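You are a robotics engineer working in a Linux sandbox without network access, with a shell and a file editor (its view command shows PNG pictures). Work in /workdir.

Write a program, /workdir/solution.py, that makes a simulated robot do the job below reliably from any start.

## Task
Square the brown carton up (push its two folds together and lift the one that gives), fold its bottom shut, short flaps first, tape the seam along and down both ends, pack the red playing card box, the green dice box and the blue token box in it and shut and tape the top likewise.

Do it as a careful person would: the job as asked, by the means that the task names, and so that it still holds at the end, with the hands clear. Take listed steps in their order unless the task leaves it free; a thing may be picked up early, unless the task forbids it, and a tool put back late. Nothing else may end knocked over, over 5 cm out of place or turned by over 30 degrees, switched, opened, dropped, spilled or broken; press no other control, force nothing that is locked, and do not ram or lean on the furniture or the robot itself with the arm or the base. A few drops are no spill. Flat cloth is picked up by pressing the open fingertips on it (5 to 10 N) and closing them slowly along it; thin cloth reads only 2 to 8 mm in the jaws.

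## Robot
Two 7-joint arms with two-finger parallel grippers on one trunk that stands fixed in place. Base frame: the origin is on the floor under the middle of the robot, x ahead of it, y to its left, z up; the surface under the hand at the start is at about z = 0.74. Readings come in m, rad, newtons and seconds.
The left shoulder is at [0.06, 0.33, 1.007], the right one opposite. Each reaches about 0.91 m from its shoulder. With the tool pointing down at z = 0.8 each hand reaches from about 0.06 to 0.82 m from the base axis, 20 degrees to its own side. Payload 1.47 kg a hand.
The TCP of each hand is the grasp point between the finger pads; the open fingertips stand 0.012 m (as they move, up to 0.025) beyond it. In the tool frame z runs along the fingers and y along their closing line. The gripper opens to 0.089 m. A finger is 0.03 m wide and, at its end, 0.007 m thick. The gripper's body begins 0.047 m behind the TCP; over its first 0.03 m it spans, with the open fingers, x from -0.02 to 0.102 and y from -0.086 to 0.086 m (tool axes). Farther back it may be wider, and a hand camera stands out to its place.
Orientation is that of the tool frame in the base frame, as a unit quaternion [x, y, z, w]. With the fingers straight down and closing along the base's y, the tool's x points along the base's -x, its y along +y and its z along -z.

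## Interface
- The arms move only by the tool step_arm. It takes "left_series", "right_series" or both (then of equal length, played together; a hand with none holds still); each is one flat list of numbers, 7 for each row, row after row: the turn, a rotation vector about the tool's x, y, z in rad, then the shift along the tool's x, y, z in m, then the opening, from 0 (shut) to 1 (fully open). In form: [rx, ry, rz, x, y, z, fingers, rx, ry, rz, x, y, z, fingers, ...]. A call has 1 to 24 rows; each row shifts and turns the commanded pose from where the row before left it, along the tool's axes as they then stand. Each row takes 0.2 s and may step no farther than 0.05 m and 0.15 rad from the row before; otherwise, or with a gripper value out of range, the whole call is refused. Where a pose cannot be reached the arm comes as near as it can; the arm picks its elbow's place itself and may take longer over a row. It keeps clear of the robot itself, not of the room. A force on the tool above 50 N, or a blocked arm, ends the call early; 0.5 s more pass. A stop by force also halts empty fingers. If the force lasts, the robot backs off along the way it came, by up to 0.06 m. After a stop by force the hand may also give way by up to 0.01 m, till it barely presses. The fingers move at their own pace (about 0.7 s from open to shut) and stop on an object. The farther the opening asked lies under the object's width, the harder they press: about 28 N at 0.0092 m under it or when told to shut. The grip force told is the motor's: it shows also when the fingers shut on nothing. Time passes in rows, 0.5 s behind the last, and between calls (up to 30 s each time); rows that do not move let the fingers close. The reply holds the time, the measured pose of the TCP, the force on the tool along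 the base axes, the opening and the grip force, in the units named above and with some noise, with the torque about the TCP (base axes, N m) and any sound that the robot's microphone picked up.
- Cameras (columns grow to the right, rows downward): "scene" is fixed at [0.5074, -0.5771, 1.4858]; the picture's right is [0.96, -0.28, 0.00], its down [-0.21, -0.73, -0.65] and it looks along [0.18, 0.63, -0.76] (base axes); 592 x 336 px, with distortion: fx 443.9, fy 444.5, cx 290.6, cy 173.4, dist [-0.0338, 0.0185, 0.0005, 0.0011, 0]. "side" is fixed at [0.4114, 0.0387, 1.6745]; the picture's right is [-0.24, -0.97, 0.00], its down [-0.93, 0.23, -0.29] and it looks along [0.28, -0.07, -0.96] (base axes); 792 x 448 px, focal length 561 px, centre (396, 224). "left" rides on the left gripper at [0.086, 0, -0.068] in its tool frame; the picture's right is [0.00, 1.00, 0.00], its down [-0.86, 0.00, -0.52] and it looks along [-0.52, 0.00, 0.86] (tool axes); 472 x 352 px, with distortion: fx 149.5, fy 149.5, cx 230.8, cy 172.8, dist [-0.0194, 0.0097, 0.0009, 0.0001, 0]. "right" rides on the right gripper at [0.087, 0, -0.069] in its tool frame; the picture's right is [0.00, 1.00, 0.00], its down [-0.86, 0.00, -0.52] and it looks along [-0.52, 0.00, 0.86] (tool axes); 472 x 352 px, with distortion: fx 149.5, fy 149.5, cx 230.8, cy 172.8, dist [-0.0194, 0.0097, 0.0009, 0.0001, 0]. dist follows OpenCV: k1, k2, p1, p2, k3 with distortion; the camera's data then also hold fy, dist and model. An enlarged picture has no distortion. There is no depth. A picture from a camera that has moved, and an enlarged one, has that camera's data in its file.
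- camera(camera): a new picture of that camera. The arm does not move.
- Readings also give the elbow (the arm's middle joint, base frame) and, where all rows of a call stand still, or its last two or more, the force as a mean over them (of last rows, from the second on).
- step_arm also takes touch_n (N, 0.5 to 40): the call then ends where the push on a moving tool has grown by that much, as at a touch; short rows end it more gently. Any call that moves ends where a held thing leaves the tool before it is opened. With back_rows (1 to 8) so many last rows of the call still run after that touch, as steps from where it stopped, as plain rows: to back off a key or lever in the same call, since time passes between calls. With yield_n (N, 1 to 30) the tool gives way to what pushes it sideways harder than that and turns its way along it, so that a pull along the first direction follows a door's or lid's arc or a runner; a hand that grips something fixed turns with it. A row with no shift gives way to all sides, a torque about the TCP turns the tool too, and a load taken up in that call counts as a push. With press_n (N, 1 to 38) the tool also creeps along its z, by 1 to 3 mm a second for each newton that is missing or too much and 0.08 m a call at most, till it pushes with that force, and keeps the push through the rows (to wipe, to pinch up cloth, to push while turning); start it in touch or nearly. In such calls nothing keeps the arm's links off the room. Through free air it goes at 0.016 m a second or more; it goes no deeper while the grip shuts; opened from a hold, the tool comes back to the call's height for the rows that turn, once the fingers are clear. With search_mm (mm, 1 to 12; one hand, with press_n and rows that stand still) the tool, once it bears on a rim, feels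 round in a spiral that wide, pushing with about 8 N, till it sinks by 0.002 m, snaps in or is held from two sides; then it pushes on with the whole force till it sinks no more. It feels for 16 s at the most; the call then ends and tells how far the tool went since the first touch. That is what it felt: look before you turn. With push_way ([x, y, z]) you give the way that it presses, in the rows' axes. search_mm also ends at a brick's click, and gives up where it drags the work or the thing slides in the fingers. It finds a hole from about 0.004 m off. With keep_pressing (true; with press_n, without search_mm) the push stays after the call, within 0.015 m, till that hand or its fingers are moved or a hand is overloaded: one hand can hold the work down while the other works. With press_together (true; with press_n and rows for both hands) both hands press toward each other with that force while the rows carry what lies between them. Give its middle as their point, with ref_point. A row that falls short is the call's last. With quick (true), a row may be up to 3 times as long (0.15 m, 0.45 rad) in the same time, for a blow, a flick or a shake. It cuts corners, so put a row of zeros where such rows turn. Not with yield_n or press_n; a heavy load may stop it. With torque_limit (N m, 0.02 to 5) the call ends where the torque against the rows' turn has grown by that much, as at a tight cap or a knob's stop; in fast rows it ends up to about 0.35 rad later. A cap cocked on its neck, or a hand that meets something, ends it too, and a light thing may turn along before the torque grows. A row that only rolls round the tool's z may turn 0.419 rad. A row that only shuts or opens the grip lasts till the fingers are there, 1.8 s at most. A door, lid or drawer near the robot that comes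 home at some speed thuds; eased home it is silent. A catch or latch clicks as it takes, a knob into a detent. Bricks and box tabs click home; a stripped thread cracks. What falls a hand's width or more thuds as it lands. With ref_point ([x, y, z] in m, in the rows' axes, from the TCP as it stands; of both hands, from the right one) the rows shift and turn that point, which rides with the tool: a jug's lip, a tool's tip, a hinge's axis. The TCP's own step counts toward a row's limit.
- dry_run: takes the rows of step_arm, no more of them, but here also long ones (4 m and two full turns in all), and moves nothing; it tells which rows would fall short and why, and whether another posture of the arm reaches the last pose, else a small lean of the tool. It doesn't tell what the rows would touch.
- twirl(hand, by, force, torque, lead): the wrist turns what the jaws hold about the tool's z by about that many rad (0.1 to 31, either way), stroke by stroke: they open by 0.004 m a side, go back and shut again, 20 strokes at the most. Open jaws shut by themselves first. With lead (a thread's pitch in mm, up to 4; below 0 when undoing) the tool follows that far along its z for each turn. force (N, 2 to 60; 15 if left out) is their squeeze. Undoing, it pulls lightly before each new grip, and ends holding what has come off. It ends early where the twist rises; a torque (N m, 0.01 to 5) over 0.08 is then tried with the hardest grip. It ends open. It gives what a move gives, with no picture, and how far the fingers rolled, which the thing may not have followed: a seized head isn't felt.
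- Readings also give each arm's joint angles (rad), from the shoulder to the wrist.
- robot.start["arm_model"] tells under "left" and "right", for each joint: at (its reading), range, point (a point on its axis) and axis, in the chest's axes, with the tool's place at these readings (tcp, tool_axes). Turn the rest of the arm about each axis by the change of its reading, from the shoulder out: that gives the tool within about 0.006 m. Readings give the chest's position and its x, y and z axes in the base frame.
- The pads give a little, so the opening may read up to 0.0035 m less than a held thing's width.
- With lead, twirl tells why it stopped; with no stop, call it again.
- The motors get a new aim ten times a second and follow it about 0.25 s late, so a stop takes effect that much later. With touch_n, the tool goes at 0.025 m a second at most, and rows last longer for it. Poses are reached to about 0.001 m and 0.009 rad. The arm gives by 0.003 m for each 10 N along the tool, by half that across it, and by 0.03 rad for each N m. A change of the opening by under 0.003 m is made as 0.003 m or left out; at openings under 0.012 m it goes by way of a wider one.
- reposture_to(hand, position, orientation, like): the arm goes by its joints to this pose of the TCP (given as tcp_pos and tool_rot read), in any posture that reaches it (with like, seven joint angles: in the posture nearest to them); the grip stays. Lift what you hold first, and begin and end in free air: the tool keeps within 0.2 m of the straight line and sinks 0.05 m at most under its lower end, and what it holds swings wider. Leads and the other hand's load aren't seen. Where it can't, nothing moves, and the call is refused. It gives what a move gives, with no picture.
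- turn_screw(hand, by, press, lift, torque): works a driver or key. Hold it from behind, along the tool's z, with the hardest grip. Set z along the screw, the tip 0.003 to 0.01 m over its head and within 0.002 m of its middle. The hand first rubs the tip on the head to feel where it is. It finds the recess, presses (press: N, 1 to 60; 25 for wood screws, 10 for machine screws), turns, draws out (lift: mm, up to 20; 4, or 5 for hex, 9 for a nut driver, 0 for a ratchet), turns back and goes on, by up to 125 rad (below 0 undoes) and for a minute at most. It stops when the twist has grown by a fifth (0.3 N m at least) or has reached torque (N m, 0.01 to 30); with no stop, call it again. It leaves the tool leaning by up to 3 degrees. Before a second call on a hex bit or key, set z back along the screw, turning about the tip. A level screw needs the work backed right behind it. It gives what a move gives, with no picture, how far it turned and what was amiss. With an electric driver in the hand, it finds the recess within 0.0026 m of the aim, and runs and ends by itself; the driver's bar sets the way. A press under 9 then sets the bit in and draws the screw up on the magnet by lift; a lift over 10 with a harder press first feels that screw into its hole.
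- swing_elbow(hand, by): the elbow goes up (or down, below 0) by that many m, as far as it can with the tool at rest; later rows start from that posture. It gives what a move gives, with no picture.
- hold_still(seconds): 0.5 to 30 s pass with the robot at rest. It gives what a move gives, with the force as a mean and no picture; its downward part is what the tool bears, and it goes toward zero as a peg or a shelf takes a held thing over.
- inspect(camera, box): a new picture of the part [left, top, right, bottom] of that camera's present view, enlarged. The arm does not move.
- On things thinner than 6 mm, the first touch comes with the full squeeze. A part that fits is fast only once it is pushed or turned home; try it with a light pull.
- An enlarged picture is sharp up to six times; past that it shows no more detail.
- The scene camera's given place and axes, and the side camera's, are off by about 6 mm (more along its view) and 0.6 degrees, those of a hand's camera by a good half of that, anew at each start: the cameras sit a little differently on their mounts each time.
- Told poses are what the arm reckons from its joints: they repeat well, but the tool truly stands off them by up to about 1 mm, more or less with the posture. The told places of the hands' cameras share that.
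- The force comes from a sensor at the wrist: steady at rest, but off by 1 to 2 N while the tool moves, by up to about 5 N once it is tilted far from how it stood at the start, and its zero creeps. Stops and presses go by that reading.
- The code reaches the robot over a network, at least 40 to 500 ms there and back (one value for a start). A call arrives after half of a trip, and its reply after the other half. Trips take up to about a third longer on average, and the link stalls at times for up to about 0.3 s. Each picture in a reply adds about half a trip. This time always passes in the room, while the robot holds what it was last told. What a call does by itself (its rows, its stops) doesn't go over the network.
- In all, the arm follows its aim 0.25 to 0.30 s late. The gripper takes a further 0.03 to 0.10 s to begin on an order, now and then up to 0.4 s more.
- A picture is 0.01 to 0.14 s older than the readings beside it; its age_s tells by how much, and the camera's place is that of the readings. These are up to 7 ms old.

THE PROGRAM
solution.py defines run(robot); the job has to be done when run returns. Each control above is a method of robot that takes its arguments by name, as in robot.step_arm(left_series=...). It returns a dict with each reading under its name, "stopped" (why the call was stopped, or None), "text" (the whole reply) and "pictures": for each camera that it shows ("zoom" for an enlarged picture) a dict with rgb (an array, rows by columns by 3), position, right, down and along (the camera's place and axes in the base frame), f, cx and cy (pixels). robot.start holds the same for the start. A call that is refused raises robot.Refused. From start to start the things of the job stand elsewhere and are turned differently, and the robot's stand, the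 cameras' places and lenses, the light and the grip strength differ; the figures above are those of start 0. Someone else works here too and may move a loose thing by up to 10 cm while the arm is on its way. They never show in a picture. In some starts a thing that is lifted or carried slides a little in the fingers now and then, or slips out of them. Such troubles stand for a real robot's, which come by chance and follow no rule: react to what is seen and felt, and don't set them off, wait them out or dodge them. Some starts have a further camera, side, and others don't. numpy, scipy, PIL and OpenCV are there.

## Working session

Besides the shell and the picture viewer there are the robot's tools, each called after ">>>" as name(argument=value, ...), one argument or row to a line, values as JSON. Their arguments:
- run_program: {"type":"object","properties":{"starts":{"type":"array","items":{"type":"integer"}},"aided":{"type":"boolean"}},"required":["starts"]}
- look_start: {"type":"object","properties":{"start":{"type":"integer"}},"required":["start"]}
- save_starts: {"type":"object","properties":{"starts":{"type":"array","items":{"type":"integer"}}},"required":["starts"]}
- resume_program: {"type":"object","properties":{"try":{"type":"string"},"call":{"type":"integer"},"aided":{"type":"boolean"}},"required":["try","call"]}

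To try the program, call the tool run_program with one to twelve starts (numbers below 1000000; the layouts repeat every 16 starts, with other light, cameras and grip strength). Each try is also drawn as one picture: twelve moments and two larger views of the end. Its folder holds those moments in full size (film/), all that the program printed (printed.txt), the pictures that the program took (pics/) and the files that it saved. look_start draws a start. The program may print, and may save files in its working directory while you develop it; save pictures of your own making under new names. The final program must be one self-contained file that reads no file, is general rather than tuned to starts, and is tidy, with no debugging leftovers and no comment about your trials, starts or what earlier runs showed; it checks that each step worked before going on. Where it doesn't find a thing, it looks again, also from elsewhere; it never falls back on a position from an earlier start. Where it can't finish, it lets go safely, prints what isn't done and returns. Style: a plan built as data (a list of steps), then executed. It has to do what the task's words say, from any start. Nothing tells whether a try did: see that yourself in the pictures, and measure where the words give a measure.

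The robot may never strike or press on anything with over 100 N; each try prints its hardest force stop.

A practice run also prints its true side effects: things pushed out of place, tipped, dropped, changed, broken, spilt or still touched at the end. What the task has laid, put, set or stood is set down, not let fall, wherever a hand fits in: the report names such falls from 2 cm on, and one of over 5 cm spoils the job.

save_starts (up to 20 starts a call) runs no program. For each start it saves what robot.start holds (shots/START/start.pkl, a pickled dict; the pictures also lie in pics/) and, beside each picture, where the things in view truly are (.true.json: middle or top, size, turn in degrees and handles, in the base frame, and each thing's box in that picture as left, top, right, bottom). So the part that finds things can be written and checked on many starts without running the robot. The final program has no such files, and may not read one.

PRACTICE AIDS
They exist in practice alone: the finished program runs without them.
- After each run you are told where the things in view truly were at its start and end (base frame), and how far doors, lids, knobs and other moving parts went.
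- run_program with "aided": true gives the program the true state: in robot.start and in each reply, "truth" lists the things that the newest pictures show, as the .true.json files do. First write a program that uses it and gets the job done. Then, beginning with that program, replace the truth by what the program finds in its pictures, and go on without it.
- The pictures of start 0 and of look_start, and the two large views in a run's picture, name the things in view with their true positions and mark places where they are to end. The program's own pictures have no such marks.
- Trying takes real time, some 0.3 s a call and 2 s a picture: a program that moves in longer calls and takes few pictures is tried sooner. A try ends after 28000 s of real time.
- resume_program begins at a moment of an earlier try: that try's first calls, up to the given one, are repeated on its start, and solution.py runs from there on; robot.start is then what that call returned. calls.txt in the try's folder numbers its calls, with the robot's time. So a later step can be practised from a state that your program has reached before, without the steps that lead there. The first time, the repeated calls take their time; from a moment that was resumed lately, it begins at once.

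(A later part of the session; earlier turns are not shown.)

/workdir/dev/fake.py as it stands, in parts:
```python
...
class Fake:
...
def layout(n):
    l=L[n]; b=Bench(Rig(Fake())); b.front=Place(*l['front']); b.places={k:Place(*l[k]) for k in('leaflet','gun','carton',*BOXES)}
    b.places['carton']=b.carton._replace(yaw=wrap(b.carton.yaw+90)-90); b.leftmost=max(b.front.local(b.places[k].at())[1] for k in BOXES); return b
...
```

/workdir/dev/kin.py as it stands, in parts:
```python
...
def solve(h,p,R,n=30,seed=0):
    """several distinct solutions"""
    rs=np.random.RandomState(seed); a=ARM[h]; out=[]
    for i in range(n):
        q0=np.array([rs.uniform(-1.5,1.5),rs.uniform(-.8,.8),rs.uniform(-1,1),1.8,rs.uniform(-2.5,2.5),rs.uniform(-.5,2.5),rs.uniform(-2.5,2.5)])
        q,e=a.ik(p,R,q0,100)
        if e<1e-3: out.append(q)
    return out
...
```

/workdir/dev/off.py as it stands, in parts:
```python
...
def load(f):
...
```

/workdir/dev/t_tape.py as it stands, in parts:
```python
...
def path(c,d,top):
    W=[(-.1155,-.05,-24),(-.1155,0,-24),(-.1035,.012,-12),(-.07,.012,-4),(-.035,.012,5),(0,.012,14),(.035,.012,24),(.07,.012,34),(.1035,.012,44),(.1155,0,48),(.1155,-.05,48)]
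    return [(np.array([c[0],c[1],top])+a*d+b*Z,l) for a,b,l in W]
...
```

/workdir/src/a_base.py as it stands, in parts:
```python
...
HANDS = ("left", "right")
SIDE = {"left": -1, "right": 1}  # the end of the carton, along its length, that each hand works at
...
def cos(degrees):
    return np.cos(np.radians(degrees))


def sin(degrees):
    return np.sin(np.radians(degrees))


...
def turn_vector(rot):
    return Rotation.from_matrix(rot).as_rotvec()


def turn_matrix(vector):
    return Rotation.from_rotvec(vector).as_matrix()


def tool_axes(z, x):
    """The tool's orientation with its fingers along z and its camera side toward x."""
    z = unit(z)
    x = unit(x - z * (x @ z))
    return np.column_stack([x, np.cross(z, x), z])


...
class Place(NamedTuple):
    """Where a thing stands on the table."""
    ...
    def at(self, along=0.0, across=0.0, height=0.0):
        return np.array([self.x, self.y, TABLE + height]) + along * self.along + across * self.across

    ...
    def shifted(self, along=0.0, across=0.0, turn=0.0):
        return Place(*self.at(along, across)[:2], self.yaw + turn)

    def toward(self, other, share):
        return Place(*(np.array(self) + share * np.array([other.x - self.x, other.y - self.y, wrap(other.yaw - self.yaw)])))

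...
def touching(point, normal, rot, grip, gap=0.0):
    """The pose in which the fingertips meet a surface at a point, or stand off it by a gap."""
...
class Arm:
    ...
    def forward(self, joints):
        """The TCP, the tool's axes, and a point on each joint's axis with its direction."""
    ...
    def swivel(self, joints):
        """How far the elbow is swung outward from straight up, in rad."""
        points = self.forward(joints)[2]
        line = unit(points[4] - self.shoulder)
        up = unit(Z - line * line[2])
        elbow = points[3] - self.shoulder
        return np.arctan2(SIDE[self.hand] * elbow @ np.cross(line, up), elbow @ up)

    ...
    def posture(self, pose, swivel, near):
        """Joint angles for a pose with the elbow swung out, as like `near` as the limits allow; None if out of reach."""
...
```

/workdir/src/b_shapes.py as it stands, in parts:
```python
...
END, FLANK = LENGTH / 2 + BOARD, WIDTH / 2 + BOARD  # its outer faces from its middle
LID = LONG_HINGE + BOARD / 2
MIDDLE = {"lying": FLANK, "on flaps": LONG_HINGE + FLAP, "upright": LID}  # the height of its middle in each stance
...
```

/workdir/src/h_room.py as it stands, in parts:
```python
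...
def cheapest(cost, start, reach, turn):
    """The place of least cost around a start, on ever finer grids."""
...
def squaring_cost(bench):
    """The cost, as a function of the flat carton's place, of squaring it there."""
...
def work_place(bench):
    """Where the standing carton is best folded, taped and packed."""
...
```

```bash
cd /workdir/dev; python fake.py 9 v stop=15 | sed 's/  */ /g; s/view_carton>//' | awk '{k=$1; if(k!=p || k~/roll$|tape$|pack/) print; p=k}' | cut -c1-170 | sed -n '8,100p'
```

```text
square>break_folds l sw30 [ 0.1 0.8 0.8 1.8 -0.7 0.8 2.7] r sw21 [ 2. -0.5 -2.3 2.3 -0.4 0.6 1.6]
square l sw37 [-0.2 0.9 0.9 2. -0.6 0.4 2.5] r sw-4 [ 1.9 0.1 -1.8 2.3 0.1 0.9 1.6]
square>stand_by r sw-12 [ 1.9 0.2 -1.9 2.2 0.2 1. 1.5]
roll>stand_by l sw33 [-0.5 0.6 1.3 1.8 -0.4 1. 2.5] r sw-9 [ 2. 0.2 -2.1 2.1 0.4 1.2 1.2]
roll l sw15 [-0.2 0.4 0.8 2.7 -0.2 -0.9 1.7] r sw-4 [ 2.1 0.2 -2.7 2.6 1.5 1.2 -0.5]
roll l sw26 [ 0. 0.7 0.7 2.5 -0.1 -1.1 1.5] r sw3 [ 2.2 -0.1 -2.6 2.7 1.7 1. -0.8]
roll l sw27 [ 0.1 0.8 0.7 2.5 -0. -1.1 1.5] r sw3 [ 2.2 -0.1 -2.6 2.7 1.8 1. -0.8]
roll l sw45 [-0.4 0.9 1.1 1.8 0.1 0.8 2.2] r sw20 [ 2.5 -0.7 -2.6 1.4 0.3 1.6 1.5]
roll l sw46 [-0.4 0.9 1.1 1.7 0.1 0.8 2.3] r sw21 [ 2.6 -0.8 -2.6 1.4 0.3 1.7 1.6]
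roll l sw46 [-0.4 0.9 1.1 1.7 0.1 0.8 2.3] r sw21 [ 2.6 -0.8 -2.6 1.4 0.3 1.7 1.5]
roll l sw46 [-0.4 0.9 1.1 1.8 0.1 0.8 2.2] r sw21 [ 2.6 -0.8 -2.6 1.4 0.3 1.7 1.5]
roll l sw43 [-0.7 0.8 1.3 1.8 0.2 1. 2.3] r sw23 [ 2.6 -0.8 -2.6 1. 0.2 2. 1.6]
roll>stand_by l sw42 [-0.7 0.7 1.3 1.7 0.2 1.1 2.3] r sw22 [ 2.5 -0.7 -2.6 1.1 0.3 2.1 1.6]
fold_short_flaps>stand_by l sw21 [-0.4 0.3 1.2 1.7 -0.2 1.1 2.5] r sw1 [ 2.4 -0. -2.5 1.8 0.2 1.4 1.3]
fold_short_flaps l sw23 [-0.4 0.4 1.2 1.9 -0.2 0.8 2.5] r sw3 [ 2.4 -0.1 -2.5 2. 0.3 1.2 1.2]
fold_short_flaps>stand_by l sw26 [-0.2 0.5 1.1 1.6 -0.2 1. 2.6] r sw-0 [ 2.5 0. -2.5 1.9 0.4 1.3 1.3]
fold_long_flaps>stand_by l sw19 [-0.4 0.3 1.2 1.7 -0.1 1.1 2.5] r sw1 [ 2.4 -0. -2.5 1.8 0.2 1.4 1.3]
fold_long_flaps l sw24 [-0.1 0.5 1.1 2. -0.2 0.5 2.7] r sw17 [ 2.6 -0.4 -2.4 1.7 0.3 1.1 1.4]
fold_long_flaps>stand_by l sw18 [-0.4 0.3 1.1 1.7 -0.1 1.1 2.5] r sw1 [ 2.4 -0. -2.5 1.8 0.2 1.4 1.3]
take_gun>rise r sw1 [ 2.4 -0. -2.5 1.7 0.2 1.5 1.3]
take_gun>reposture r sw25 [ 1.5 -0.4 -1.6 2.1 -1. 0.3 0.6]
take_gun r sw20 [ 2. -0.5 -2.3 2. -1.7 0.1 1.4]
tape>rise r sw26 [ 1.3 -0.4 -1.4 1.9 -0.7 0.5 0.4]
tape>reposture r sw50 [ 0.9 -0.8 -0.8 2.1 -0.7 0.9 -3. ]
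tape>stand_by l sw18 [-0.4 0.3 1.1 1.7 -0.1 1.1 2.5]
tape l sw35 [-0.5 0.6 1.3 2.1 0.2 0.2 2.1]
tape l sw38 [-0.4 0.7 1.2 2.1 0.1 0.1 2.1]
tape l sw38 [-0.4 0.7 1.2 2.1 0.1 0.1 2.1]
tape r sw30 [ 0.8 -0.6 -0.8 2.6 -1. 0.4 -2.6]
tape>roll_along r sw27 [ 0.8 -0.6 -0.7 2.6 -1. 0.4 -2.5]
tape l sw51 [-0.3 1. 1.2 1.6 -0. 0.8 1.8]
tape l sw51 [-0.3 1. 1.2 1.6 -0. 0.8 1.7]
tape>roll_along r sw18 [ 0.9 -0.6 -0.4 2.4 -0.9 0.7 -2.4]
tape r sw-0 [ 1. 0.2 -0. 1.9 -1.1 1.2 -2. ]
tape r sw0 [ 1. 0.2 -0. 1.9 -1.1 1.2 -2. ]
tape l sw51 [-0.3 1. 1.2 1.4 -0. 1. 1.8]
tape r sw48 [ 0.9 -0.8 -0.8 2.1 -0.7 0.9 -3. ]
tape>stand_by l sw17 [-0.3 0.3 1. 1.8 -0.1 0.9 2.5]
return_gun>reposture r sw25 [ 1.3 -0.4 -1.4 1.9 -0.7 0.5 0.4]
return_gun r sw20 [ 2.2 -0.6 -2.5 2. -2.2 0.1 1.8]
return_gun>rise r sw15 [ 1.4 -0.2 -1.6 2.1 -0.6 0.3 0.4]
return_gun>reposture r sw25 [ 1.6 -0.3 -1.5 1.6 -0.1 1.5 1.6]
roll>stand_by l sw17 [-0.3 0.3 1. 1.8 -0.1 0.9 2.5] r sw24 [ 1.6 -0.4 -1.6 2. -0.1 1.2 1.5]
roll l sw-36 [-0.6 -0.6 1.4 2.5 2.7 0.5 -0.2] r sw75 [ 1. -1.3 -1.5 2.6 -0.3 0.5 0.7]
roll l sw-42 [-0.9 -0.8 1.8 2.4 3. 0.6 -0.3] r sw73 [ 1.1 -1.3 -1.8 2.7 -0.4 0.3 0.6]
roll l sw-43 [-0.9 -0.8 1.8 2.4 3. 0.6 -0.3] r sw73 [ 1.2 -1.3 -1.8 2.7 -0.4 0.2 0.6]
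roll l sw-27 [-2.1 -0.7 2.3 1.8 1.4 1.4 1.6] r sw46 [ 2.2 -1. -2.1 1.5 -0.1 1.5 1.7]
roll l sw-28 [-2.1 -0.7 2.3 1.7 1.4 1.5 1.6] r sw46 [ 2.2 -1. -2.1 1.5 -0.1 1.6 1.8]
roll l sw-29 [-2.1 -0.7 2.4 1.7 1.4 1.5 1.6] r sw46 [ 2.3 -1. -2.1 1.5 -0.1 1.6 1.8]
roll l sw-28 [-2.1 -0.7 2.3 1.7 1.4 1.5 1.6] r sw46 [ 2.2 -1. -2.1 1.5 -0.1 1.6 1.8]
roll l sw-23 [-2.1 -0.5 2.2 1.8 1.2 1.6 1.7] r sw46 [ 2.3 -1. -2.1 1.2 -0.1 1.9 1.8]
roll>stand_by l sw-24 [-1.5 -0.4 2. 1.8 0.7 1.1 1.9] r sw22 [ 1.7 -0.3 -1.6 2. -0.1 1.2 1.5]
roll l sw21 [-0.2 0.4 1. 2.7 0.2 -1. 1.5] r sw72 [ 1.1 -1.3 -1.6 2.5 -0.2 0.4 0.6]
roll l sw33 [ 0.1 0.8 0.8 2.5 0.2 -1.2 1.4] r sw72 [ 1.3 -1.3 -1.9 2.6 -0.3 0.2 0.5]
roll l sw34 [ 0.1 0.8 0.8 2.4 0.2 -1.2 1.4] r sw72 [ 1.3 -1.3 -1.9 2.6 -0.3 0.1 0.5]
roll l sw33 [-0.2 0.8 0.8 1.8 0.4 0.7 2. ] r sw42 [ 2.3 -1. -2.2 1.5 -0.1 1.5 1.7]
roll l sw34 [-0.2 0.9 0.8 1.7 0.4 0.8 2. ] r sw42 [ 2.4 -1.1 -2.3 1.4 -0.1 1.6 1.7]
roll l sw34 [-0.2 0.9 0.8 1.7 0.4 0.8 2. ] r sw43 [ 2.4 -1.1 -2.3 1.4 -0.1 1.5 1.7]
roll l sw34 [-0.2 0.9 0.8 1.7 0.4 0.8 2. ] r sw43 [ 2.4 -1.1 -2.3 1.4 -0.1 1.6 1.7]
roll l sw28 [-0.4 0.6 0.9 1.8 0.5 1. 2. ] r sw42 [ 2.3 -1. -2.2 1.1 -0. 1.8 1.7]
roll>stand_by l sw26 [-0.5 0.6 0.9 1.8 0.5 1.1 2. ] r sw43 [ 2.4 -1. -2.2 1.1 -0. 1.9 1.7]
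spread_flaps>stand_by l sw12 [-0.1 0.3 0.9 1.8 -0. 0.9 2.4] r sw9 [ 1.7 -0.1 -1.8 2. 0.1 1.2 1.3]
spread_flaps l sw23 [ 0.3 0.6 0.7 1.7 -0.3 0.7 2.7] r sw26 [ 2.3 -0.5 -2. 2. -0.1 0.9 1.7]
spread_flaps>stand_by l sw12 [-0.2 0.3 0.9 1.9 -0. 0.9 2.4] r sw9 [ 1.8 -0.1 -1.8 2. 0.1 1.2 1.3]
pack>look_at_box>step_aside r sw1 [ 1.4 -0. -2.1 1.8 -0. 1.3 0.9]
pack>look_at_box>swing l sw-20 [-0.1 -0.5 0.6 2.5 0.4 0.9 -0.3]
pack>step_aside>swing r sw1 [ 1.4 -0. -2.1 1.8 -0. 1.3 0.9]
pack>swing l sw1 [-0. 0. 0.7 2. -0.2 1.2 -0.9]
pack l sw9 [ 0. 0.3 0.6 2.2 -0.4 0.9 -0.7]
pack l sw12 [ 0.1 0.4 0.6 2.2 -0.5 0.8 -0.6]
pack l sw12 [ 0.1 0.4 0.6 2.2 -0.5 0.8 -0.6]
pack l sw10 [ 0. 0.3 0.6 2.2 -0.4 0.9 -0.7]
pack>rise l sw1 [-0. 0. 0.7 2. -0.2 1.2 -0.9]
pack>swing l sw34 [ 0.5 0.8 0.8 1. -0.7 1.4 -1.8]
pack l sw33 [ 0.4 1. 0.7 1.3 -0.8 1.1 -1.7]
pack l sw33 [ 0.5 1. 0.7 1.3 -0.9 1. -1.7]
pack l sw33 [ 0.5 1. 0.7 1.3 -0.9 1. -1.7]
pack l sw33 [ 0.4 1. 0.7 1.3 -0.8 1.1 -1.7]
pack>rise l sw34 [ 0.5 0.8 0.8 1. -0.7 1.4 -1.8]
pack>look_at_box>step_aside l sw33 [ 0.5 0.8 0.8 1.1 -0.7 1.4 -1.8]
pack>look_at_box>step_aside r sw1 [ 1.4 -0. -2.1 1.8 -0. 1.3 0.9]
pack>look_at_box>swing l sw1 [-0.1 0. 0.6 2. -0. 0.9 0. ]
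pack>step_aside>swing l sw-7 [-0.6 -0.4 0.3 2.2 0.1 1.3 1.2]
pack>swing r sw-51 [ 1.2 0.9 -1.2 1. 0.8 1.6 1.7]
pack r sw-52 [ 1.2 1.1 -1.1 1.2 0.9 1.3 1.6]
pack r sw-52 [ 1.2 1.2 -1. 1.2 1. 1.2 1.6]
pack r sw-52 [ 1.2 1.2 -1. 1.2 1. 1.2 1.6]
pack r sw-52 [ 1.2 1.1 -1.1 1.2 0.9 1.3 1.6]
pack>rise r sw-52 [ 1.2 1. -1.1 1. 0.8 1.6 1.7]
pack>swing r sw-18 [ 2.2 0.3 -1.9 2.1 0.3 1.1 -0. ]
pack r sw-14 [ 1.5 0.3 -1.2 2.3 0.3 0.8 -0.1]
pack r sw-19 [ 1.4 0.4 -1. 2.3 0.5 0.7 -0.2]
pack r sw-19 [ 1.4 0.4 -1. 2.3 0.5 0.7 -0.2]
```

```bash
cd /workdir/dev; cat > /tmp/rs.py <<'E'
import sys; sys.path.insert(0,'/workdir/dev')
from fake import *
import os
if not os.path.exists('/tmp/spots.pkl'):
    S=[]
    for n in range(16):
        b=layout(n); g=cheapest(squaring_cost(b),Place(0.5,-0.25,-90),0.18,24); S.append((tuple(g.shifted(-.07)),tuple(work_place(b))))
    pickle.dump(S,open('/tmp/spots.pkl','wb'))
S=[(Place(*a),Place(*b)) for a,b in pickle.load(open('/tmp/spots.pkl','rb'))]
A=Fake().arms
def track(arm,q,poses):
    Q=[q]
    for p,R,_ in poses:
        for k in range(25):
            pos,rot,P,Ax=arm.forward(q); e=np.r_[p-pos,turn_vector(R@rot.T)]
            if np.linalg.norm(e)<1e-3: break
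            J=np.vstack([np.cross(Ax,pos-P).T,Ax.T]); dq=J.T@np.linalg.solve(J@J.T+1e-4*np.eye(6),e); q=np.clip(q+dq*min(1,.2/abs(dq).max()),*arm.limits.T)
        else: return None
        Q.append(q)
    return np.array(Q[1:])
def clamp(hand,place,height,rolled,hold,az,beta,cam):
    side=SIDE[hand]; spin=turn_matrix(-np.radians(rolled)*place.along); middle=place.at(height=height)+spin@(hold[1]*Z-hold[0]*place.across)
    wrist=spin@(Z*cos(az)-place.across*sin(az))
    return touching(middle+side*END*place.along,side*place.along,tool_axes(-side*place.along*cos(beta)-wrist*sin(beta),cam*wrist),.4,0)
if __name__=='__main__':
  for n,(a,b) in enumerate(S): print(n,np.round(a,2),np.round(b,2),end='; ')
  cases=[(S[n][0],S[n][1],FLANK,MIDDLE['on flaps']) for n in(0,5,7,13,15,9)]+[(S[n][1],S[n][1],FLANK,LID) for n in(7,15,9)]
  for hand in HANDS:
    res=[]
    for az,beta,cam,sw in itertools.product((20,32,45,58),(35,48,60),(1,-1),(0,25,50)):
        bad=0; st=0; room=9; sws=[]
        for a,b,lo,hi in cases:
            P=[clamp(hand,a.toward(b,s),lo*cos(90*s)+hi*sin(90*s)+.02,90*s,(.015,.032),az,beta,cam) for s in np.linspace(0,1,13)]
            q=A[hand].posture(P[0],sw,np.array([0,0,0,0,0,1.5,0])); Q=None if q is None else track(A[hand],q,P)
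            if Q is None:
                bad+=1
                if bad>2: break
                continue
            st=max(st,abs(np.diff(Q,axis=0)).max()); room=min(room,np.minimum(Q-A[hand].limits[:,0],A[hand].limits[:,1]-Q).min()); sws+=[np.degrees(A[hand].swivel(x)) for x in Q[::3]]
        if bad<=2: res.append((bad,round(st,2),az,beta,cam,sw,round(room,2),int(min(sws)),int(max(sws))))
    print(hand); [print('  ',*r) for r in sorted(res)[:16]]
E
time python /tmp/rs.py
```

```text
0 [  0.52  -0.12 -88.4 ] [  0.53  -0.18 -85.  ]; 1 [  0.5   -0.16 -90.  ] [  0.5   -0.18 -81.4 ]; 2 [  0.51  -0.05 -88.4 ] [  0.51  -0.13 -77.8 ]; 3 [  0.5  -0.3 -90. ] [  0.48  -0.28 -91.  ]; 4 [  0.48  -0.1  -90.  ] [  0.5   -0.18 -81.4 ]; 5 [  0.45  -0.32 -93.2 ] [  0.46  -0.32 -91.  ]; 6 [  0.49  -0.28 -90.  ] [  0.49  -0.27 -89.8 ]; 7 [  0.53  -0.32 -91.6 ] [  0.36  -0.4  -95.8 ]; 8 [  0.5  -0.3 -90. ] [  0.52  -0.22 -86.2 ]; 9 [  0.5   -0.17 -90.  ] [  0.51  -0.18 -82.6 ]; 10 [  0.49  -0.27 -90.  ] [  0.48  -0.24 -87.4 ]; 11 [  0.56  -0.21 -98.  ] [  0.5   -0.24 -87.4 ]; 12 [  0.5   -0.11 -90.  ] [  0.5   -0.18 -81.4 ]; 13 [   0.4    -0.26 -109.2 ] [  0.5   -0.24 -87.4 ]; 14 [  0.5  -0.2 -90. ] [  0.5   -0.18 -81.4 ]; 15 [   0.63   -0.11 -101.2 ] [  0.52  -0.22 -87.4 ]; left
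   0 0.31 20 35 -1 0 0.83 -3 4
   0 0.31 20 35 1 0 0.17 -3 4
   0 0.36 58 35 -1 0 0.13 -2 81
   0 0.38 20 48 -1 0 0.54 -5 5
   0 0.38 20 48 1 0 0.48 -5 5
   0 0.4 20 48 1 50 0.32 47 91
   0 0.41 32 35 -1 50 0.4 22 79
   0 0.41 58 35 -1 25 0.31 14 104
   0 0.47 32 35 -1 0 0.0 -6 91
   0 0.51 32 35 -1 25 0.0 12 90
   0 0.6 45 35 -1 0 0.0 -3 88
   0 0.61 58 60 1 50 0.3 8 88
   0 0.65 45 35 -1 25 0.39 15 80
   1 0.24 32 35 1 50 0.57 34 79
   1 0.26 58 35 -1 50 0.6 21 65
   1 0.28 45 35 -1 50 0.4 25 81
right
   0 0.24 32 35 -1 0 0.29 -7 10
   0 0.24 32 35 -1 50 0.19 30 50
   0 0.24 32 35 1 50 0.19 30 50
   0 0.25 45 35 -1 0 0.24 -6 11
   0 0.25 58 35 -1 0 0.22 -6 10
   0 0.26 20 35 -1 0 0.36 -8 10
   0 0.26 20 35 -1 25 0.31 -36 38
   0 0.26 20 35 -1 50 0.27 35 50
   0 0.26 20 35 1 25 0.26 -36 38
   0 0.26 20 35 1 50 0.27 35 50
   0 0.3 32 35 -1 25 0.25 -33 36
   0 0.33 58 35 -1 25 0.19 -29 31
   0 0.34 45 35 -1 25 0.2 -31 34
   0 0.34 45 48 -1 0 0.05 -14 13
   0 0.41 45 35 -1 50 0.14 22 50
   0 0.48 58 35 -1 50 0.13 15 50
real	0m30.780s
user	0m30.772s
sys	0m0.096s
```

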